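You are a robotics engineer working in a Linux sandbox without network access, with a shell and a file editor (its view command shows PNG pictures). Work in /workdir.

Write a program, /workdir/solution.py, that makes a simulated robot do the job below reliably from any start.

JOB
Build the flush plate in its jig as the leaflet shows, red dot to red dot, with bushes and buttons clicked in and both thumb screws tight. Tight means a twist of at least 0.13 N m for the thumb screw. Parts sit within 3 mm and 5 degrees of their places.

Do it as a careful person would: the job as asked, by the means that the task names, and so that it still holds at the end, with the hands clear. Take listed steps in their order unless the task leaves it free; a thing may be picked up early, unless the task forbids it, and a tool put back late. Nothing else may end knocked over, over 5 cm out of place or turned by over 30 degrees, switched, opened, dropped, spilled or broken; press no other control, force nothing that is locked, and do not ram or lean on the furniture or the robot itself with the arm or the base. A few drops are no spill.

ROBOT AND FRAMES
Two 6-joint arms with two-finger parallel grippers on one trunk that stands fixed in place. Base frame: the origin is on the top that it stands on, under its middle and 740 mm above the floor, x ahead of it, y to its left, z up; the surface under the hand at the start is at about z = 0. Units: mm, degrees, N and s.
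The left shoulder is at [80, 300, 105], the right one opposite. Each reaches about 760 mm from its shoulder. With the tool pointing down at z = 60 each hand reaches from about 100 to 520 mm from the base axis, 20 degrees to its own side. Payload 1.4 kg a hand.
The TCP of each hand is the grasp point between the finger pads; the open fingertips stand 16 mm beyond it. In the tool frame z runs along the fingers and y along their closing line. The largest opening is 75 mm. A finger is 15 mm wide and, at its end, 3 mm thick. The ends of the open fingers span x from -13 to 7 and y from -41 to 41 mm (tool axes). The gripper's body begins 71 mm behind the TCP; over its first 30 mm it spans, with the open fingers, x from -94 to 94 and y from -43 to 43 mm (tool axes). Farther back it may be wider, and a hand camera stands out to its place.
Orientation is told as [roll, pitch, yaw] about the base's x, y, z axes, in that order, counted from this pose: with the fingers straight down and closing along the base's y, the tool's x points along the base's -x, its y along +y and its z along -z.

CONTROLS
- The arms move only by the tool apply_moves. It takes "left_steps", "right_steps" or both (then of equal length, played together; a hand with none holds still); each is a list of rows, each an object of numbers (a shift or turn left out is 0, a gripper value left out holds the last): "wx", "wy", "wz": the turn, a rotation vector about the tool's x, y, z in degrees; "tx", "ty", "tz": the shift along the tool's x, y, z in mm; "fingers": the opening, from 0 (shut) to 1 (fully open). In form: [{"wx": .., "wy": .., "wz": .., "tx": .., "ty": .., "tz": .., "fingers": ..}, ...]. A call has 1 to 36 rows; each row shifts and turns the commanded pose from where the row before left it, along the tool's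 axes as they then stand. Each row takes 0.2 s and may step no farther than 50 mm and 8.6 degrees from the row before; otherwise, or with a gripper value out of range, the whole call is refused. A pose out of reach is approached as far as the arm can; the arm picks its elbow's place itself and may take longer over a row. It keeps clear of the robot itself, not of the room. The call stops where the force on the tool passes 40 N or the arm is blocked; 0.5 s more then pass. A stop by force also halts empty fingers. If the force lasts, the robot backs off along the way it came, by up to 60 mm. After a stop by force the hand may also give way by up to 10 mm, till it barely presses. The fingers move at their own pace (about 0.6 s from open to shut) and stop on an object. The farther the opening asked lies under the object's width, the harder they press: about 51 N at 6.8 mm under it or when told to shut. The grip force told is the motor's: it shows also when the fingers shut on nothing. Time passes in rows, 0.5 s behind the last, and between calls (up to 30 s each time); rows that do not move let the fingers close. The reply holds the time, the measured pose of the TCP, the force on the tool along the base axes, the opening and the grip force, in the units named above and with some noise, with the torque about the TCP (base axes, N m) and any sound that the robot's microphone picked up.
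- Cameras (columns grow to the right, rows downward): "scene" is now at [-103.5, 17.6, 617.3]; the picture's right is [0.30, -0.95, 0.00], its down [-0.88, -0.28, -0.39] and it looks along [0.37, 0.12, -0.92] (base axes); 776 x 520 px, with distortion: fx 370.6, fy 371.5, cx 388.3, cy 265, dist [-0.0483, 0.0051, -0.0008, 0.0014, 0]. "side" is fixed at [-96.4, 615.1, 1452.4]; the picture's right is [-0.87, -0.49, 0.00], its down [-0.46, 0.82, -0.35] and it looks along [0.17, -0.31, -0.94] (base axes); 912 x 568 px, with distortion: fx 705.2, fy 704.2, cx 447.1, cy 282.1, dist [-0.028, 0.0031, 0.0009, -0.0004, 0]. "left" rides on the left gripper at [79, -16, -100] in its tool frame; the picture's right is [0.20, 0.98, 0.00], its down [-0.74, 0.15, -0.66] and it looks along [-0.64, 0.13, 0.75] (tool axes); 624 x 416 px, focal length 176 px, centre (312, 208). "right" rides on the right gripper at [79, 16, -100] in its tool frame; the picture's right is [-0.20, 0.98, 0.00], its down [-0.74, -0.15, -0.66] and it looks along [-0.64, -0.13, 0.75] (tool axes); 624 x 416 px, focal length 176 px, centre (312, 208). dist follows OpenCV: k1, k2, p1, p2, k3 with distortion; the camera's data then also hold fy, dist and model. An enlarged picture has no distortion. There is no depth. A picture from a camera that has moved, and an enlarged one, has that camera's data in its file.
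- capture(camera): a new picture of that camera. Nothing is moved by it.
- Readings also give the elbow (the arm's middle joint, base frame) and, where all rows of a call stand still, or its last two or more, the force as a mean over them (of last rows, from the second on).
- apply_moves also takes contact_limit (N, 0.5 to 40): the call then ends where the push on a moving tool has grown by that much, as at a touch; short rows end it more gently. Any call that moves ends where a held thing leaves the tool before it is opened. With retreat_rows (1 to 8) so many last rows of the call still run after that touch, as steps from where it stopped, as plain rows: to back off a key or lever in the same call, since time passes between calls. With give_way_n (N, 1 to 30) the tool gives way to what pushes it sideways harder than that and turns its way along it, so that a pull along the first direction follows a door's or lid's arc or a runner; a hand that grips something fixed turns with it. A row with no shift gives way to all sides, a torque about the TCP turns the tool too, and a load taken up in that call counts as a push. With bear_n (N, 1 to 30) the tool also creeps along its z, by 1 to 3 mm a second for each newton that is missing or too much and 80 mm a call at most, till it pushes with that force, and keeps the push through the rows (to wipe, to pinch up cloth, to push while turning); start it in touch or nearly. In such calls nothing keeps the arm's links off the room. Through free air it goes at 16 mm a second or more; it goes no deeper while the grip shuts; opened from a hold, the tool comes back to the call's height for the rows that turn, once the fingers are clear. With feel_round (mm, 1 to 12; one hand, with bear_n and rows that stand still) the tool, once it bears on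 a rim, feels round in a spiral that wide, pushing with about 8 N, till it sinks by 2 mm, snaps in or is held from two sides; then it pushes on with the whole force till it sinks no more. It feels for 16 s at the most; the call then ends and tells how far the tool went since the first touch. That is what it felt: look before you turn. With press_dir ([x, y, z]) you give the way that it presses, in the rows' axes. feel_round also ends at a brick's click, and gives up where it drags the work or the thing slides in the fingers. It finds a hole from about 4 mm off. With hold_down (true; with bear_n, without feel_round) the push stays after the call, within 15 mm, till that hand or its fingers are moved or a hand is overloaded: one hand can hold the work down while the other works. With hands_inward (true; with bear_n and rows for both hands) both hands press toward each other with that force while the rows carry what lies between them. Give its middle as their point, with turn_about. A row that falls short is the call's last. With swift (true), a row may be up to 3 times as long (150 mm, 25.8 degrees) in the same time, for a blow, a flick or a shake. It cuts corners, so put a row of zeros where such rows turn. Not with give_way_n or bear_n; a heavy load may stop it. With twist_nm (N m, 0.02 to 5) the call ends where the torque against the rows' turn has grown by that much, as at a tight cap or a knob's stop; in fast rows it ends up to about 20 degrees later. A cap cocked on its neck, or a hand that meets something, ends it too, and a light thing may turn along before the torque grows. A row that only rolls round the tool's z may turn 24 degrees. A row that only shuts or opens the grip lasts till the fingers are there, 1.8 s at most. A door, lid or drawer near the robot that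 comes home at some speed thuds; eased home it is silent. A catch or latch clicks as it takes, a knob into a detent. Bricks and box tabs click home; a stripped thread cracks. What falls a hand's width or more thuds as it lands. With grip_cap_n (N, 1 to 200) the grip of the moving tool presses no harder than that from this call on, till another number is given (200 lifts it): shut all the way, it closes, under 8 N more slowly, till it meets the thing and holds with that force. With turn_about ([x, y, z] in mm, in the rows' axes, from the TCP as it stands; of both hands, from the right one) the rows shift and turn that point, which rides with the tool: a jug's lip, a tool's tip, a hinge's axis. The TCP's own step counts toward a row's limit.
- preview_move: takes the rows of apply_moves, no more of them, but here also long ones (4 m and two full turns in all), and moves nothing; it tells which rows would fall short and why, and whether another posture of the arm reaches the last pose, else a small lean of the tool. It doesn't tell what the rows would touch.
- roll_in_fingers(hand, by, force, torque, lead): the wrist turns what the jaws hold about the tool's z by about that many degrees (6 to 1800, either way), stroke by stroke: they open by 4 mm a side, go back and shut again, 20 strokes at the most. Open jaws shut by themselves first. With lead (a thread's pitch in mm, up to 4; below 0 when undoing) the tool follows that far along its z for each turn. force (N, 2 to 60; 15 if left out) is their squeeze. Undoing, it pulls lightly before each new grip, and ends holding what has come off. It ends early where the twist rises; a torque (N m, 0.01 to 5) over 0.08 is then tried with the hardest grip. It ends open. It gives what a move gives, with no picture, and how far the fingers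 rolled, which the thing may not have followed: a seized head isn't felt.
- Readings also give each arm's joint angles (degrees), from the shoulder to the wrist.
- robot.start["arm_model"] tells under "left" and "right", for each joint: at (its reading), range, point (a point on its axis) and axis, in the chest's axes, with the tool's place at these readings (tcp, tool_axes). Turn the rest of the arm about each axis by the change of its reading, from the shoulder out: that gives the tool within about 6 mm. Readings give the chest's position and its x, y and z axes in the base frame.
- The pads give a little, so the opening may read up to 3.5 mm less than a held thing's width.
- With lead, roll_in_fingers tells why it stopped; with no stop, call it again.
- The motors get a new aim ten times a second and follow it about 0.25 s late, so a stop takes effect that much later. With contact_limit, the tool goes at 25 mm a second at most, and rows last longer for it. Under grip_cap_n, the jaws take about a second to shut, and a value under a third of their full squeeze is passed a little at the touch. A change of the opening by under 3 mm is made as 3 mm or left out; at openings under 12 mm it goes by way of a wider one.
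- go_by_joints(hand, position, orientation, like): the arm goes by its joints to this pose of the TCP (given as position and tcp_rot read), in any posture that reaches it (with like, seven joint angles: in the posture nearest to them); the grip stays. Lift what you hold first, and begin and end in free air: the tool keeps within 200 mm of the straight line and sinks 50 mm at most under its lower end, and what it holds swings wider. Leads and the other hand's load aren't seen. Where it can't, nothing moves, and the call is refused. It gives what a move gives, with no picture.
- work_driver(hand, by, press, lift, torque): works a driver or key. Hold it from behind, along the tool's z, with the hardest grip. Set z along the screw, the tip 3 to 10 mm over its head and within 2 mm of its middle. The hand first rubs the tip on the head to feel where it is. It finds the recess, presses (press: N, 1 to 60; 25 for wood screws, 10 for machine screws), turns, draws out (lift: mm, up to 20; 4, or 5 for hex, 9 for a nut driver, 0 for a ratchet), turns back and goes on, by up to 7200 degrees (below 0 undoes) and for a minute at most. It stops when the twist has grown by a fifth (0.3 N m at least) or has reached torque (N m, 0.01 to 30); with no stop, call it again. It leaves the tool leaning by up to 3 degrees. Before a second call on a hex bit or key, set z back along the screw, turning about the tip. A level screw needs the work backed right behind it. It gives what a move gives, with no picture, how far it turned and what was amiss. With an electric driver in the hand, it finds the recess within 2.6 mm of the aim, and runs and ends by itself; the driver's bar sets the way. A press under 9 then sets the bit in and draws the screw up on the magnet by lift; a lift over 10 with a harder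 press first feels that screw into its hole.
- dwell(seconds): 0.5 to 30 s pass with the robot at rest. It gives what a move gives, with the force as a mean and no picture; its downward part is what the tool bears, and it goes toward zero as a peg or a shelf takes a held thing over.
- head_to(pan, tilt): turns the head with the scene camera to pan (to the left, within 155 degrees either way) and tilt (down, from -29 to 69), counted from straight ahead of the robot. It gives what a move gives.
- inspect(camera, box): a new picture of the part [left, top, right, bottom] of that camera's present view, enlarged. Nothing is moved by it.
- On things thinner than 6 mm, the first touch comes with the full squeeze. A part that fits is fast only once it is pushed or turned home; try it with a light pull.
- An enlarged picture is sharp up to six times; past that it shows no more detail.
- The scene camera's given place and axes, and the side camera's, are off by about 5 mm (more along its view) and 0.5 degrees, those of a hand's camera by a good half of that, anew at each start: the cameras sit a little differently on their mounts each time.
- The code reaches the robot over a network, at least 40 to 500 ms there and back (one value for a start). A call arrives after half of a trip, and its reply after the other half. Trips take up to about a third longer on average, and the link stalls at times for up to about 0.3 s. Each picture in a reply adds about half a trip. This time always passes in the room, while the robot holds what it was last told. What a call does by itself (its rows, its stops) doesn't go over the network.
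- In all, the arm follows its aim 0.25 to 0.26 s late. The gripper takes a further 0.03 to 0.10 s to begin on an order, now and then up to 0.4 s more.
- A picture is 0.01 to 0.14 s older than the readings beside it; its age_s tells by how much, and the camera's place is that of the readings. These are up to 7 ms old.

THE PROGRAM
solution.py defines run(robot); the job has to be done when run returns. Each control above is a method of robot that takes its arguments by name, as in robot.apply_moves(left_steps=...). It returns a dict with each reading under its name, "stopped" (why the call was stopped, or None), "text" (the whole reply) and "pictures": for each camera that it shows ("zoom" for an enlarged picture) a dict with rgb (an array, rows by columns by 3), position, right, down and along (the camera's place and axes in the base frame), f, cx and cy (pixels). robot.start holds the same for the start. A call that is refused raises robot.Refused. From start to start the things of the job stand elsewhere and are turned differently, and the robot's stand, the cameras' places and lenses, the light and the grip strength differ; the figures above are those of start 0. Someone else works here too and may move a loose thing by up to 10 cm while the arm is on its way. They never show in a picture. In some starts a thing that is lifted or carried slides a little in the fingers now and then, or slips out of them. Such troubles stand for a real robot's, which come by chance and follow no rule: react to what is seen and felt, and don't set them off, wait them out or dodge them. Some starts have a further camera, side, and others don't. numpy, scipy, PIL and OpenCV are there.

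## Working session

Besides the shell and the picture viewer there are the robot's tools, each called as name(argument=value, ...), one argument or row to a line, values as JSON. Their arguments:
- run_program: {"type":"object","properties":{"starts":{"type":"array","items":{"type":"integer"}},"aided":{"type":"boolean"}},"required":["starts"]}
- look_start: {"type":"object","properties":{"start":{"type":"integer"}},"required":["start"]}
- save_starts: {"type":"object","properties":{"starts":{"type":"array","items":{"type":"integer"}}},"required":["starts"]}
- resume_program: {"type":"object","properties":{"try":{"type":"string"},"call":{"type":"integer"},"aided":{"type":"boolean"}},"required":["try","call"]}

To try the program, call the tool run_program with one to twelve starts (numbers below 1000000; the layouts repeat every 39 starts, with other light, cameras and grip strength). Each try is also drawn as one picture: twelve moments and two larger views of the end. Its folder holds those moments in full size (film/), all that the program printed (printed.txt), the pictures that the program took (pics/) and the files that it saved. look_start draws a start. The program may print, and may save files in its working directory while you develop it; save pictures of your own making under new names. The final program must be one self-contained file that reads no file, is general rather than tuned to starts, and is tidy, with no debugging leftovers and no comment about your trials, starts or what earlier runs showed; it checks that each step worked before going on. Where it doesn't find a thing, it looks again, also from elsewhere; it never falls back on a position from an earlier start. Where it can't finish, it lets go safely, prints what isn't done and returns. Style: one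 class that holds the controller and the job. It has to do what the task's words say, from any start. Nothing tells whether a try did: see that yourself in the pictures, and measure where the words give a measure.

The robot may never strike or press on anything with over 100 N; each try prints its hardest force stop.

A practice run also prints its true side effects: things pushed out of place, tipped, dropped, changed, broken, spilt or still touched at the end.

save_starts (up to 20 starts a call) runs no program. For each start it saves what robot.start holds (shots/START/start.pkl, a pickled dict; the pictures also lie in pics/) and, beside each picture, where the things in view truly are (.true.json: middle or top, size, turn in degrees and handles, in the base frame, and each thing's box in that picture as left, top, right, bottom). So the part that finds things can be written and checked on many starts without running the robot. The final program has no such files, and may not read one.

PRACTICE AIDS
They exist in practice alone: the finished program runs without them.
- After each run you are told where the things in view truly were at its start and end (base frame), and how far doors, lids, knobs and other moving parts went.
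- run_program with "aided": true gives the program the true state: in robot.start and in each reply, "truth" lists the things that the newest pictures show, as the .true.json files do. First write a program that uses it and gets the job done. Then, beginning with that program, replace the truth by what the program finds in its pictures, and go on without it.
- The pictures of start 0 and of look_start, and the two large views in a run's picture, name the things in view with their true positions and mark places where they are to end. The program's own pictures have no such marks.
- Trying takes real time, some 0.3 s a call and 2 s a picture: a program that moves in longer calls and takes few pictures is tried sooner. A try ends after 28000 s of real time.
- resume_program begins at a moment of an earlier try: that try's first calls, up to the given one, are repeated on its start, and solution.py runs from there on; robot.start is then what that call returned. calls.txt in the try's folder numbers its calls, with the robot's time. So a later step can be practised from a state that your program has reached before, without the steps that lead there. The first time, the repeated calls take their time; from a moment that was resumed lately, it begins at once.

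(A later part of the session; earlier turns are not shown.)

run_program(
  starts=[118,120,119,123,126,132,136,139,141,143,150,154],
  aided=true,
)

```text
start 118: the program ran to its end; ended at 1341 s after 873 calls; force stops 0; side effects: none; picture: runs/040_start118/film.png
truly, at the start (base frame, mm): back frame middle [183.0, 529.0, 16.0], turned 61.0 degrees; face plate middle [462.0, 659.0, 7.0], turned -168.0 degrees; blue push rod middle [161.0, -158.0, 5.0], turned 95.0 degrees; rocker middle [76.0, 174.0, 5.0], turned -139.0 degrees; green push rod middle [239.0, -254.0, 5.0], turned 65.0 degrees; rocker middle [385.0, -182.0, 5.0], turned 75.0 degrees; spring middle [289.0, 60.0, 45.0], turned -90.0 degrees; spring middle [289.0, 20.0, 45.0], turned -90.0 degrees; spring middle [289.0, -20.0, 45.0], turned -90.0 degrees; spring middle [289.0, -60.0, 45.0], turned -90.0 degrees; guide bush middle [513.0, 22.0, 9.0], turned 112.0 degrees; thumb screw middle [275.0, -237.0, 11.0], turned 3.0 degrees; large button middle [457.0, 170.0, 8.0], turned -48.0 degrees; guide bush middle [181.0, 124.0, 9.0], turned -134.0 degrees; thumb screw middle [143.0, -47.0, 11.0], turned 102.0 degrees; small button middle [405.0, -85.0, 8.0], turned 93.0 degrees
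truly, at the end (base frame, mm): back frame middle [295.0, 280.0, 34.0], turned -90.0 degrees; face plate middle [295.0, 279.0, 41.0], turned -90.0 degrees; blue push rod middle [294.0, 342.0, 24.0], turned -164.0 degrees; rocker middle [295.0, 208.0, 46.0], turned -89.0 degrees; green push rod middle [295.0, 217.0, 24.0], turned 127.0 degrees; rocker middle [294.0, 352.0, 46.0], turned 90.0 degrees; spring middle [277.0, 293.0, 37.0], turned -90.0 degrees; spring middle [313.0, 293.0, 37.0], turned -43.0 degrees; spring middle [278.0, 239.0, 37.0], turned -59.0 degrees; spring middle [313.0, 240.0, 37.0], turned -90.0 degrees; guide bush middle [295.0, 218.0, 23.0], turned 61.0 degrees; thumb screw middle [296.0, 166.0, 45.0], turned 152.0 degrees; large button middle [295.0, 323.0, 48.0], turned -89.0 degrees; guide bush middle [295.0, 342.0, 23.0], turned 123.0 degrees; thumb screw middle [295.0, 394.0, 45.0], turned 98.0 degrees; small button middle [295.0, 220.0, 48.0], turned 90.0 degrees
The flush plate is built.
cpu 97 calls 873

start 120: the program ran to its end; ended at 1726 s after 1338 calls; force stops 0; side effects: none; picture: runs/040_start120/film.png
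truly, at the start (base frame, mm): back frame middle [195.0, 539.0, 16.0], turned -97.0 degrees; face plate middle [471.0, 423.0, 7.0], turned 84.0 degrees; blue push rod middle [426.0, -50.0, 5.0], turned -49.0 degrees; rocker middle [485.0, -165.0, 5.0], turned 147.0 degrees; green push rod middle [421.0, 149.0, 5.0], turned 149.0 degrees; rocker middle [443.0, -273.0, 5.0], turned 178.0 degrees; spring middle [298.0, -63.0, 45.0], turned -92.0 degrees; spring middle [297.0, -103.0, 45.0], turned -92.0 degrees; spring middle [296.0, -143.0, 45.0], turned -92.0 degrees; spring middle [294.0, -183.0, 45.0], turned -92.0 degrees; guide bush middle [102.0, -119.0, 9.0], turned -66.0 degrees; thumb screw middle [420.0, -133.0, 11.0], turned -73.0 degrees; large button middle [139.0, 56.0, 8.0], turned -41.0 degrees; guide bush middle [524.0, 54.0, 9.0], turned 144.0 degrees; thumb screw middle [196.0, -58.0, 11.0], turned -105.0 degrees; small button middle [496.0, 125.0, 8.0], turned -5.0 degrees
truly, at the end (base frame, mm): back frame middle [295.0, 180.0, 34.0], turned -90.0 degrees; face plate middle [294.0, 179.0, 41.0], turned -90.0 degrees; blue push rod middle [294.0, 241.0, 24.0], turned 133.0 degrees; rocker middle [294.0, 107.0, 46.0], turned -90.0 degrees; green push rod middle [296.0, 117.0, 24.0], turned 79.0 degrees; rocker middle [294.0, 252.0, 46.0], turned 90.0 degrees; spring middle [276.0, 193.0, 37.0], turned -14.0 degrees; spring middle [312.0, 193.0, 37.0], turned -13.0 degrees; spring middle [276.0, 139.0, 37.0], turned -32.0 degrees; spring middle [313.0, 140.0, 37.0], turned -107.0 degrees; guide bush middle [295.0, 242.0, 23.0], turned -154.0 degrees; thumb screw middle [294.0, 294.0, 45.0], turned 61.0 degrees; large button middle [295.0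, 223.0, 48.0], turned 90.0 degrees; guide bush middle [295.0, 118.0, 23.0], turned 44.0 degrees; thumb screw middle [295.0, 66.0, 45.0], turned -126.0 degrees; small button middle [295.0, 120.0, 48.0], turned -90.0 degrees
The flush plate is built.
cpu 330 calls 1338

start 119: the program ran to its end; ended at 2411 s after 2199 calls; force stops 0; side effects: none; picture: runs/040_start119/film.png
truly, at the start (base frame, mm): back frame middle [197.0, 56.0, 16.0], turned -61.0 degrees; face plate middle [540.0, 4.0, 7.0], turned -4.0 degrees; blue push rod middle [423.0, -614.0, 5.0], turned -12.0 degrees; rocker middle [173.0, -773.0, 5.0], turned 22.0 degrees; green push rod middle [407.0, -695.0, 5.0], turned 98.0 degrees; rocker middle [170.0, -606.0, 5.0], turned 22.0 degrees; spring middle [289.0, -540.0, 45.0], turned -90.0 degrees; spring middle [289.0, -580.0, 45.0], turned -90.0 degrees; spring middle [289.0, -620.0, 45.0], turned -90.0 degrees; spring middle [289.0, -660.0, 45.0], turned -90.0 degrees; guide bush middle [138.0, -345.0, 9.0], turned -171.0 degrees; thumb screw middle [350.0, -497.0, 11.0], turned -29.0 degrees; large button middle [39.0, -510.0, 8.0], turned 50.0 degrees; guide bush middle [405.0, -785.0, 9.0], turned -113.0 degrees; thumb screw middle [310.0, -796.0, 11.0], turned 6.0 degrees; small button middle [523.0, -704.0, 8.0], turned 173.0 degrees
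truly, at the end (base frame, mm): back frame middle [295.0, -319.0, 34.0], turned -90.0 degrees; face plate middle [540.0, 4.0, 7.0], turned -4.0 degrees; blue push rod middle [423.0, -614.0, 5.0], turned -12.0 degrees; rocker middle [173.0, -773.0, 5.0], turned 22.0 degrees; green push rod middle [407.0, -695.0, 5.0], turned 98.0 degrees; rocker middle [170.0, -606.0, 5.0], turned 22.0 degrees; spring middle [289.0, -540.0, 45.0], turned -90.0 degrees; spring middle [289.0, -580.0, 45.0], turned -90.0 degrees; spring middle [289.0, -620.0, 45.0], turned -90.0 degrees; spring middle [289.0, -660.0, 45.0], turned -90.0 degrees; guide bush middle [138.0, -345.0, 9.0], turned -171.0 degrees; thumb screw middle [350.0, -497.0, 11.0], turned -29.0 degrees; large button middle [39.0, -510.0, 8.0], turned 50.0 degrees; guide bush middle [295.0, -257.0, 23.0], turned -149.0 degrees; thumb screw middle [310.0, -796.0, 11.0], turned 6.0 degrees; small button middle [523.0, -704.0, 8.0], turned 173.0 degrees
KeyError('too many setbacks')
cpu 937 calls 2199

start 123: the program ran to its end; ended at 2357 s after 1472 calls; force stops 0; side effects: none; picture: runs/040_start123/film.png
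truly, at the start (base frame, mm): back frame middle [160.0, 498.0, 16.0], turned 126.0 degrees; face plate middle [503.0, 452.0, 7.0], turned -115.0 degrees; blue push rod middle [411.0, 18.0, 5.0], turned 102.0 degrees; rocker middle [127.0, -240.0, 5.0], turned -83.0 degrees; green push rod middle [105.0, -124.0, 5.0], turned -40.0 degrees; rocker middle [511.0, -401.0, 5.0], turned -71.0 degrees; spring middle [289.0, -140.0, 45.0], turned -90.0 degrees; spring middle [289.0, -180.0, 45.0], turned -90.0 degrees; spring middle [289.0, -220.0, 45.0], turned -90.0 degrees; spring middle [289.0, -260.0, 45.0], turned -90.0 degrees; guide bush middle [444.0, 148.0, 9.0], turned -119.0 degrees; thumb screw middle [404.0, -399.0, 11.0], turned 164.0 degrees; large button middle [488.0, 49.0, 8.0], turned -92.0 degrees; guide bush middle [461.0, -223.0, 9.0], turned -84.0 degrees; thumb screw middle [319.0, -100.0, 15.0], turned -81.0 degrees; small button middle [231.0, -460.0, 8.0], turned 44.0 degrees
truly, at the end (base frame, mm): back frame middle [296.0, 80.0, 34.0], turned -90.0 degrees; face plate middle [295.0, 80.0, 41.0], turned -90.0 degrees; blue push rod middle [295.0, 142.0, 24.0], turned 9.0 degrees; rocker middle [295.0, 8.0, 46.0], turned -90.0 degrees; green push rod middle [295.0, 18.0, 24.0], turned 84.0 degrees; rocker middle [295.0, 152.0, 46.0], turned 90.0 degrees; spring middle [313.0, 95.0, 37.0], turned -103.0 degrees; spring middle [277.0, 40.0, 37.0], turned -75.0 degrees; spring middle [313.0, 40.0, 37.0], turned -89.0 degrees; spring middle [277.0, 94.0, 37.0], turned -15.0 degrees; guide bush middle [296.0, 142.0, 23.0], turned 92.0 degrees; thumb screw middle [296.0, -34.0, 45.0], turned -146.0 degrees; large button middle [296.0, 123.0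, 48.0], turned 90.0 degrees; guide bush middle [296.0, 18.0, 23.0], turned 44.0 degrees; thumb screw middle [296.0, 194.0, 45.0], turned -112.0 degrees; small button middle [296.0, 20.0, 48.0], turned -90.0 degrees
The flush plate is built.
cpu 129 calls 1472

start 126: the program ran to its end; ended at 773 s after 562 calls; force stops 0; side effects: none; picture: runs/040_start126/film.png
truly, at the start (base frame, mm): back frame middle [73.0, 512.0, 16.0], turned -2.0 degrees; face plate middle [320.0, 548.0, 7.0], turned 86.0 degrees; blue push rod middle [236.0, -225.0, 21.0], turned 146.0 degrees; rocker middle [7.0, -190.0, 5.0], turned 98.0 degrees; green push rod middle [39.0, -77.0, 5.0], turned 166.0 degrees; rocker middle [338.0, -179.0, 5.0], turned 176.0 degrees; spring middle [201.0, -64.0, 45.0], turned -88.0 degrees; spring middle [202.0, -104.0, 45.0], turned -88.0 degrees; spring middle [204.0, -144.0, 45.0], turned -88.0 degrees; spring middle [206.0, -184.0, 45.0], turned -88.0 degrees; guide bush middle [54.0, 176.0, 9.0], turned -26.0 degrees; thumb screw middle [254.0, -340.0, 11.0], turned -103.0 degrees; large button middle [378.0, -21.0, 8.0], turned -126.0 degrees; guide bush middle [-10.0, 137.0, 9.0], turned 87.0 degrees; thumb screw middle [250.0, -261.0, 11.0], turned 143.0 degrees; small button middle [421.0, -279.0, 8.0], turned 77.0 degrees
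truly, at the end (base frame, mm): back frame middle [194.0, 179.0, 34.0], turned -90.0 degrees; face plate middle [320.0, 548.0, 7.0], turned 86.0 degrees; blue push rod middle [195.0, 241.0, 24.0], turned 144.0 degrees; rocker middle [7.0, -190.0, 5.0], turned 98.0 degrees; green push rod middle [194.0, 117.0, 24.0], turned 56.0 degrees; rocker middle [193.0, 251.0, 46.0], turned 90.0 degrees; spring middle [201.0, -66.0, 45.0], turned -88.0 degrees; spring middle [203.0, -106.0, 45.0], turned -88.0 degrees; spring middle [204.0, -146.0, 45.0], turned -88.0 degrees; spring middle [206.0, -186.0, 45.0], turned -88.0 degrees; guide bush middle [194.0, 117.0, 23.0], turned 112.0 degrees; thumb screw middle [254.0, -340.0, 11.0], turned -103.0 degrees; large button middle [378.0, -21.0, 8.0], turned -126.0 degrees; guide bush middle [194.0, 241.0, 23.0], turned 160.0 degrees; thumb screw middle [250.0, -261.0, 11.0], turned 143.0 degrees; small button middle [421.0, -279.0, 8.0], turned 77.0 degrees
KeyError('too many setbacks')
cpu 137 calls 562

start 132: the program ran to its end; ended at 1204 s after 792 calls; force stops 0; side effects: none; picture: runs/040_start132/film.png
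truly, at the start (base frame, mm): back frame middle [198.0, 574.0, 16.0], turned -109.0 degrees; face plate middle [451.0, 494.0, 7.0], turned 168.0 degrees; blue push rod middle [142.0, -66.0, 5.0], turned -158.0 degrees; rocker middle [459.0, -15.0, 5.0], turned 138.0 degrees; green push rod middle [405.0, -179.0, 5.0], turned -135.0 degrees; rocker middle [134.0, -145.0, 5.0], turned 66.0 degrees; spring middle [289.0, -40.0, 45.0], turned -90.0 degrees; spring middle [289.0, -80.0, 45.0], turned -90.0 degrees; spring middle [289.0, -120.0, 45.0], turned -90.0 degrees; spring middle [289.0, -160.0, 45.0], turned -90.0 degrees; guide bush middle [263.0, -388.0, 9.0], turned 159.0 degrees; thumb screw middle [269.0, -295.0, 11.0], turned -28.0 degrees; large button middle [414.0, -97.0, 8.0], turned -17.0 degrees; guide bush middle [435.0, 166.0, 9.0], turned -164.0 degrees; thumb screw middle [167.0, 39.0, 11.0], turned -60.0 degrees; small button middle [409.0, 75.0, 8.0], turned 91.0 degrees
truly, at the end (base frame, mm): back frame middle [295.0, 180.0, 34.0], turned -90.0 degrees; face plate middle [294.0, 179.0, 41.0], turned -90.0 degrees; blue push rod middle [294.0, 241.0, 24.0], turned 161.0 degrees; rocker middle [295.0, 107.0, 46.0], turned -89.0 degrees; green push rod middle [295.0, 117.0, 24.0], turned 41.0 degrees; rocker middle [294.0, 252.0, 46.0], turned 88.0 degrees; spring middle [276.0, 193.0, 37.0], turned -13.0 degrees; spring middle [312.0, 194.0, 37.0], turned -74.0 degrees; spring middle [278.0, 140.0, 37.0], turned -89.0 degrees; spring middle [313.0, 139.0, 37.0], turned -104.0 degrees; guide bush middle [295.0, 118.0, 23.0], turned -34.0 degrees; thumb screw middle [296.0, 66.0, 45.0], turned -157.0 degrees; large button middle [295.0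, 223.0, 48.0], turned -89.0 degrees; guide bush middle [295.0, 242.0, 23.0], turned 37.0 degrees; thumb screw middle [295.0, 294.0, 45.0], turned 88.0 degrees; small button middle [295.0, 120.0, 48.0], turned 91.0 degrees
The flush plate is built.
cpu 72 calls 792

start 136: the program ran to its end; ended at 649 s after 302 calls; force stops 0; side effects: none; picture: runs/040_start136/film.png
truly, at the start (base frame, mm): back frame middle [149.0, 584.0, 16.0], turned 44.0 degrees; face plate middle [472.0, 712.0, 7.0], turned -108.0 degrees; blue push rod middle [350.0, -120.0, 5.0], turned 110.0 degrees; rocker middle [165.0, -164.0, 5.0], turned 142.0 degrees; green push rod middle [380.0, 56.0, 5.0], turned 130.0 degrees; rocker middle [270.0, -228.0, 5.0], turned -20.0 degrees; spring middle [289.0, 60.0, 45.0], turned -90.0 degrees; spring middle [289.0, 20.0, 45.0], turned -90.0 degrees; spring middle [289.0, -20.0, 45.0], turned -90.0 degrees; spring middle [289.0, -60.0, 45.0], turned -90.0 degrees; guide bush middle [170.0, 238.0, 9.0], turned 34.0 degrees; thumb screw middle [197.0, -81.0, 11.0], turned -13.0 degrees; large button middle [485.0, 244.0, 8.0], turned 102.0 degrees; guide bush middle [137.0, 278.0, 9.0], turned -60.0 degrees; thumb screw middle [261.0, 100.0, 11.0], turned -125.0 degrees; small button middle [474.0, 57.0, 8.0], turned 159.0 degrees
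truly, at the end (base frame, mm): back frame middle [295.0, 281.0, 34.0], turned -90.0 degrees; face plate middle [472.0, 712.0, 7.0], turned -108.0 degrees; blue push rod middle [350.0, -120.0, 5.0], turned 110.0 degrees; rocker middle [165.0, -164.0, 5.0], turned 142.0 degrees; green push rod middle [380.0, 56.0, 5.0], turned 130.0 degrees; rocker middle [270.0, -228.0, 5.0], turned -20.0 degrees; spring middle [289.0, 60.0, 45.0], turned -90.0 degrees; spring middle [289.0, 20.0, 45.0], turned -90.0 degrees; spring middle [289.0, -20.0, 45.0], turned -90.0 degrees; spring middle [289.0, -60.0, 45.0], turned -90.0 degrees; guide bush middle [295.0, 343.0, 23.0], turned -70.0 degrees; thumb screw middle [197.0, -81.0, 11.0], turned -13.0 degrees; large button middle [485.0, 244.0, 8.0], turned 102.0 degrees; guide bush middle [125.0, 311.0, 9.0], turned -37.0 degrees; thumb screw middle [261.0, 100.0, 11.0], turned -125.0 degrees; small button middle [474.0, 57.0, 8.0], turned 159.0 degrees
KeyError('too many setbacks')
cpu 239 calls 302

start 139: the program ran to its end; ended at 625 s after 357 calls; force stops 0; side effects: none; picture: runs/040_start139/film.png
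truly, at the start (base frame, mm): back frame middle [425.0, 435.0, 16.0], turned 2.0 degrees; face plate middle [714.0, 393.0, 7.0], turned -117.0 degrees; blue push rod middle [36.0, -131.0, 5.0], turned 76.0 degrees; rocker middle [432.0, -49.0, 5.0], turned 83.0 degrees; green push rod middle [101.0, 52.0, 5.0], turned -165.0 degrees; rocker middle [169.0, 150.0, 5.0], turned -11.0 degrees; spring middle [247.0, 50.0, 45.0], turned -135.0 degrees; spring middle [218.0, 22.0, 45.0], turned -135.0 degrees; spring middle [190.0, -6.0, 45.0], turned -135.0 degrees; spring middle [162.0, -35.0, 45.0], turned -135.0 degrees; guide bush middle [282.0, -32.0, 9.0], turned 30.0 degrees; thumb screw middle [263.0, 102.0, 15.0], turned 105.0 degrees; large button middle [586.0, 119.0, 8.0], turned 36.0 degrees; guide bush middle [246.0, 247.0, 9.0], turned -140.0 degrees; thumb screw middle [288.0, 24.0, 11.0], turned 52.0 degrees; small button middle [162.0, -159.0, 8.0], turned 151.0 degrees
truly, at the end (base frame, mm): back frame middle [426.0, 202.0, 45.0], turned -133.0 degrees; face plate middle [714.0, 393.0, 7.0], turned -117.0 degrees; blue push rod middle [36.0, -131.0, 5.0], turned 76.0 degrees; rocker middle [432.0, -49.0, 5.0], turned 83.0 degrees; green push rod middle [101.0, 52.0, 5.0], turned -165.0 degrees; rocker middle [169.0, 150.0, 5.0], turned -11.0 degrees; spring middle [247.0, 50.0, 45.0], turned -135.0 degrees; spring middle [218.0, 22.0, 45.0], turned -135.0 degrees; spring middle [190.0, -6.0, 45.0], turned -135.0 degrees; spring middle [162.0, -35.0, 45.0], turned -135.0 degrees; guide bush middle [282.0, -32.0, 9.0], turned 30.0 degrees; thumb screw middle [263.0, 102.0, 15.0], turned 105.0 degrees; large button middle [586.0, 119.0, 8.0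], turned 36.0 degrees; guide bush middle [246.0, 247.0, 9.0], turned -140.0 degrees; thumb screw middle [288.0, 24.0, 11.0], turned 52.0 degrees; small button middle [162.0, -159.0, 8.0], turned 151.0 degrees
KeyError('too many setbacks')
cpu 128 calls 357

start 141: the program ran to its end; ended at 290 s after 199 calls; force stops 0; side effects: none; picture: runs/040_start141/film.png
truly, at the start (base frame, mm): back frame middle [135.0, 639.0, 16.0], turned -124.0 degrees; face plate middle [410.0, 721.0, 7.0], turned 88.0 degrees; blue push rod middle [136.0, 281.0, 5.0], turned -6.0 degrees; rocker middle [170.0, 54.0, 5.0], turned 139.0 degrees; green push rod middle [132.0, 112.0, 5.0], turned -102.0 degrees; rocker middle [58.0, 70.0, 5.0], turned 145.0 degrees; spring middle [327.0, 29.0, 45.0], turned -81.0 degrees; spring middle [333.0, -11.0, 45.0], turned -81.0 degrees; spring middle [340.0, -50.0, 45.0], turned -81.0 degrees; spring middle [346.0, -90.0, 45.0], turned -81.0 degrees; guide bush middle [116.0, -97.0, 9.0], turned 149.0 degrees; thumb screw middle [247.0, -240.0, 11.0], turned -124.0 degrees; large button middle [468.0, 313.0, 8.0], turned -50.0 degrees; guide bush middle [467.0, 34.0, 9.0], turned -53.0 degrees; thumb screw middle [448.0, -209.0, 11.0], turned -23.0 degrees; small button middle [609.0, -5.0, 8.0], turned -123.0 degrees
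truly, at the end (base frame, mm): back frame middle [296.0, 279.0, 34.0], turned -90.0 degrees; face plate middle [410.0, 721.0, 7.0], turned 88.0 degrees; blue push rod middle [136.0, 281.0, 5.0], turned -6.0 degrees; rocker middle [170.0, 54.0, 5.0], turned 139.0 degrees; green push rod middle [132.0, 112.0, 5.0], turned -102.0 degrees; rocker middle [58.0, 70.0, 5.0], turned 145.0 degrees; spring middle [327.0, 29.0, 45.0], turned -81.0 degrees; spring middle [333.0, -11.0, 45.0], turned -81.0 degrees; spring middle [340.0, -50.0, 45.0], turned -81.0 degrees; spring middle [346.0, -90.0, 45.0], turned -81.0 degrees; guide bush middle [295.0, 217.0, 23.0], turned -171.0 degrees; thumb screw middle [247.0, -240.0, 11.0], turned -124.0 degrees; large button middle [468.0, 313.0, 8.0], turned -50.0 degrees; guide bush middle [296.0, 341.0, 23.0], turned -117.0 degrees; thumb screw middle [448.0, -209.0, 11.0], turned -23.0 degrees; small button middle [609.0, -5.0, 8.0], turned -123.0 degrees
KeyError('too many setbacks')
cpu 88 calls 199

start 143: the program ran to its end; ended at 2203 s after 1584 calls; force stops 0; side effects: none; picture: runs/040_start143/film.png
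truly, at the start (base frame, mm): back frame middle [163.0, -16.0, 16.0], turned -96.0 degrees; face plate middle [430.0, -13.0, 7.0], turned -77.0 degrees; blue push rod middle [50.0, -478.0, 5.0], turned 18.0 degrees; rocker middle [79.0, -725.0, 5.0], turned 41.0 degrees; green push rod middle [122.0, -491.0, 5.0], turned -72.0 degrees; rocker middle [367.0, -631.0, 5.0], turned -63.0 degrees; spring middle [289.0, -540.0, 45.0], turned -90.0 degrees; spring middle [289.0, -580.0, 45.0], turned -90.0 degrees; spring middle [289.0, -620.0, 45.0], turned -90.0 degrees; spring middle [289.0, -660.0, 45.0], turned -90.0 degrees; guide bush middle [473.0, -527.0, 9.0], turned 118.0 degrees; thumb screw middle [141.0, -402.0, 11.0], turned 170.0 degrees; large button middle [438.0, -244.0, 8.0], turned -157.0 degrees; guide bush middle [593.0, -742.0, 9.0], turned 60.0 degrees; thumb screw middle [337.0, -514.0, 11.0], turned -124.0 degrees; small button middle [476.0, -659.0, 8.0], turned 46.0 degrees
truly, at the end (base frame, mm): back frame middle [295.0, -320.0, 34.0], turned -90.0 degrees; face plate middle [295.0, -321.0, 41.0], turned -90.0 degrees; blue push rod middle [294.0, -259.0, 24.0], turned 160.0 degrees; rocker middle [294.0, -249.0, 46.0], turned 90.0 degrees; rocker middle [296.0, -393.0, 46.0], turned -89.0 degrees; spring middle [276.0, -307.0, 37.0], turned -60.0 degrees; spring middle [312.0, -307.0, 37.0], turned -90.0 degrees; spring middle [277.0, -361.0, 37.0], turned -89.0 degrees; spring middle [313.0, -361.0, 37.0], turned -13.0 degrees; guide bush middle [295.0, -258.0, 23.0], turned 84.0 degrees; thumb screw middle [296.0, -434.0, 45.0], turned 143.0 degrees; large button middle [295.0, -277.0, 48.0], turned -89.0 degrees; guide bush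 middle [295.0, -382.0, 23.0], turned 144.0 degrees; thumb screw middle [295.0, -206.0, 45.0], turned 98.0 degrees; small button middle [295.0, -380.0, 48.0], turned -89.0 degrees; parts board middle [265.0, -640.0, 20.0], turned -90.0 degrees
The flush plate is built.
cpu 214 calls 1584

start 150: the program ran to its end; ended at 589 s after 414 calls; force stops 0; side effects: fp rod1 is still touched; picture: runs/040_start150/film.png
truly, at the start (base frame, mm): back frame middle [110.0, 565.0, 16.0], turned 107.0 degrees; face plate middle [411.0, 648.0, 7.0], turned 68.0 degrees; blue push rod middle [158.0, 172.0, 5.0], turned 83.0 degrees; rocker middle [412.0, 46.0, 5.0], turned 14.0 degrees; green push rod middle [209.0, 207.0, 15.0], turned 162.0 degrees; rocker middle [502.0, 41.0, 5.0], turned 80.0 degrees; spring middle [289.0, 60.0, 45.0], turned -90.0 degrees; spring middle [289.0, 20.0, 45.0], turned -90.0 degrees; spring middle [289.0, -20.0, 45.0], turned -90.0 degrees; spring middle [289.0, -60.0, 45.0], turned -90.0 degrees; guide bush middle [109.0, 47.0, 9.0], turned 145.0 degrees; thumb screw middle [531.0, -8.0, 11.0], turned 153.0 degrees; large button middle [457.0, 229.0, 8.0], turned -134.0 degrees; guide bush middle [395.0, -86.0, 9.0], turned -18.0 degrees; thumb screw middle [318.0, -194.0, 11.0], turned -125.0 degrees; small button middle [407.0, -174.0, 8.0], turned 79.0 degrees
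truly, at the end (base frame, mm): back frame middle [296.0, 280.0, 34.0], turned -90.0 degrees; face plate middle [411.0, 648.0, 7.0], turned 68.0 degrees; blue push rod middle [296.0, 342.0, 24.0], turned 150.0 degrees; rocker middle [412.0, 46.0, 5.0], turned 14.0 degrees; green push rod middle [206.0, 206.0, 207.0], turned 153.0 degrees; rocker middle [502.0, 41.0, 5.0], turned 80.0 degrees; spring middle [289.0, 60.0, 45.0], turned -90.0 degrees; spring middle [289.0, 20.0, 45.0], turned -90.0 degrees; spring middle [289.0, -20.0, 45.0], turned -90.0 degrees; spring middle [289.0, -60.0, 45.0], turned -90.0 degrees; guide bush middle [296.0, 342.0, 23.0], turned 57.0 degrees; thumb screw middle [531.0, -8.0, 11.0], turned 153.0 degrees; large button middle [457.0, 229.0, 8.0], turned -134.0 degrees; guide bush middle [296.0, 218.0, 23.0], turned 95.0 degrees; thumb screw middle [318.0, -194.0, 11.0], turned -125.0 degrees; small button middle [407.0, -174.0, 8.0], turned 79.0 degrees
KeyError('too many setbacks')
cpu 60 calls 414

start 154: the program ran to its end; ended at 3639 s after 2312 calls; force stops 0; side effects: none; picture: runs/040_start154/film.png
truly, at the start (base frame, mm): back frame middle [57.0, 556.0, 16.0], turned 40.0 degrees; face plate middle [427.0, 728.0, 7.0], turned 28.0 degrees; blue push rod middle [407.0, 171.0, 5.0], turned -174.0 degrees; rocker middle [80.0, 47.0, 5.0], turned -77.0 degrees; green push rod middle [297.0, 157.0, 5.0], turned -59.0 degrees; rocker middle [464.0, -6.0, 5.0], turned 36.0 degrees; spring middle [215.0, 111.0, 45.0], turned -85.0 degrees; spring middle [218.0, 71.0, 45.0], turned -85.0 degrees; spring middle [222.0, 31.0, 45.0], turned -85.0 degrees; spring middle [225.0, -8.0, 45.0],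 turned -85.0 degrees; guide bush middle [449.0, 145.0, 9.0], turned -145.0 degrees; thumb screw middle [279.0, -161.0, 11.0], turned -146.0 degrees; large button middle [409.0, 273.0, 8.0], turned -107.0 degrees; guide bush middle [367.0, -27.0, 9.0], turned -125.0 degrees; thumb screw middle [354.0, -116.0, 11.0], turned 5.0 degrees; small button middle [321.0, 48.0, 8.0], turned -92.0 degrees
truly, at the end (base frame, mm): back frame middle [244.0, 331.0, 34.0], turned -90.0 degrees; face plate middle [427.0, 728.0, 7.0], turned 28.0 degrees; blue push rod middle [407.0, 171.0, 5.0], turned -174.0 degrees; rocker middle [80.0, 47.0, 5.0], turned -77.0 degrees; green push rod middle [297.0, 157.0, 5.0], turned -59.0 degrees; rocker middle [464.0, -6.0, 5.0], turned 36.0 degrees; spring middle [215.0, 111.0, 45.0], turned -85.0 degrees; spring middle [218.0, 71.0, 45.0], turned -85.0 degrees; spring middle [222.0, 31.0, 45.0], turned -85.0 degrees; spring middle [225.0, -8.0, 45.0], turned -85.0 degrees; guide bush middle [449.0, 145.0, 9.0], turned -145.0 degrees; thumb screw middle [279.0, -161.0, 11.0], turned -146.0 degrees; large button middle [409.0, 273.0, 8.0], turned -107.0 degrees; guide bush middle [244.0, 393.0, 23.0], turned 101.0 degrees; thumb screw middle [354.0, -116.0, 11.0], turned 5.0 degrees; small button middle [321.0, 48.0, 8.0], turned -92.0 degrees
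KeyError('too many setbacks')
cpu 973 calls 2312
```

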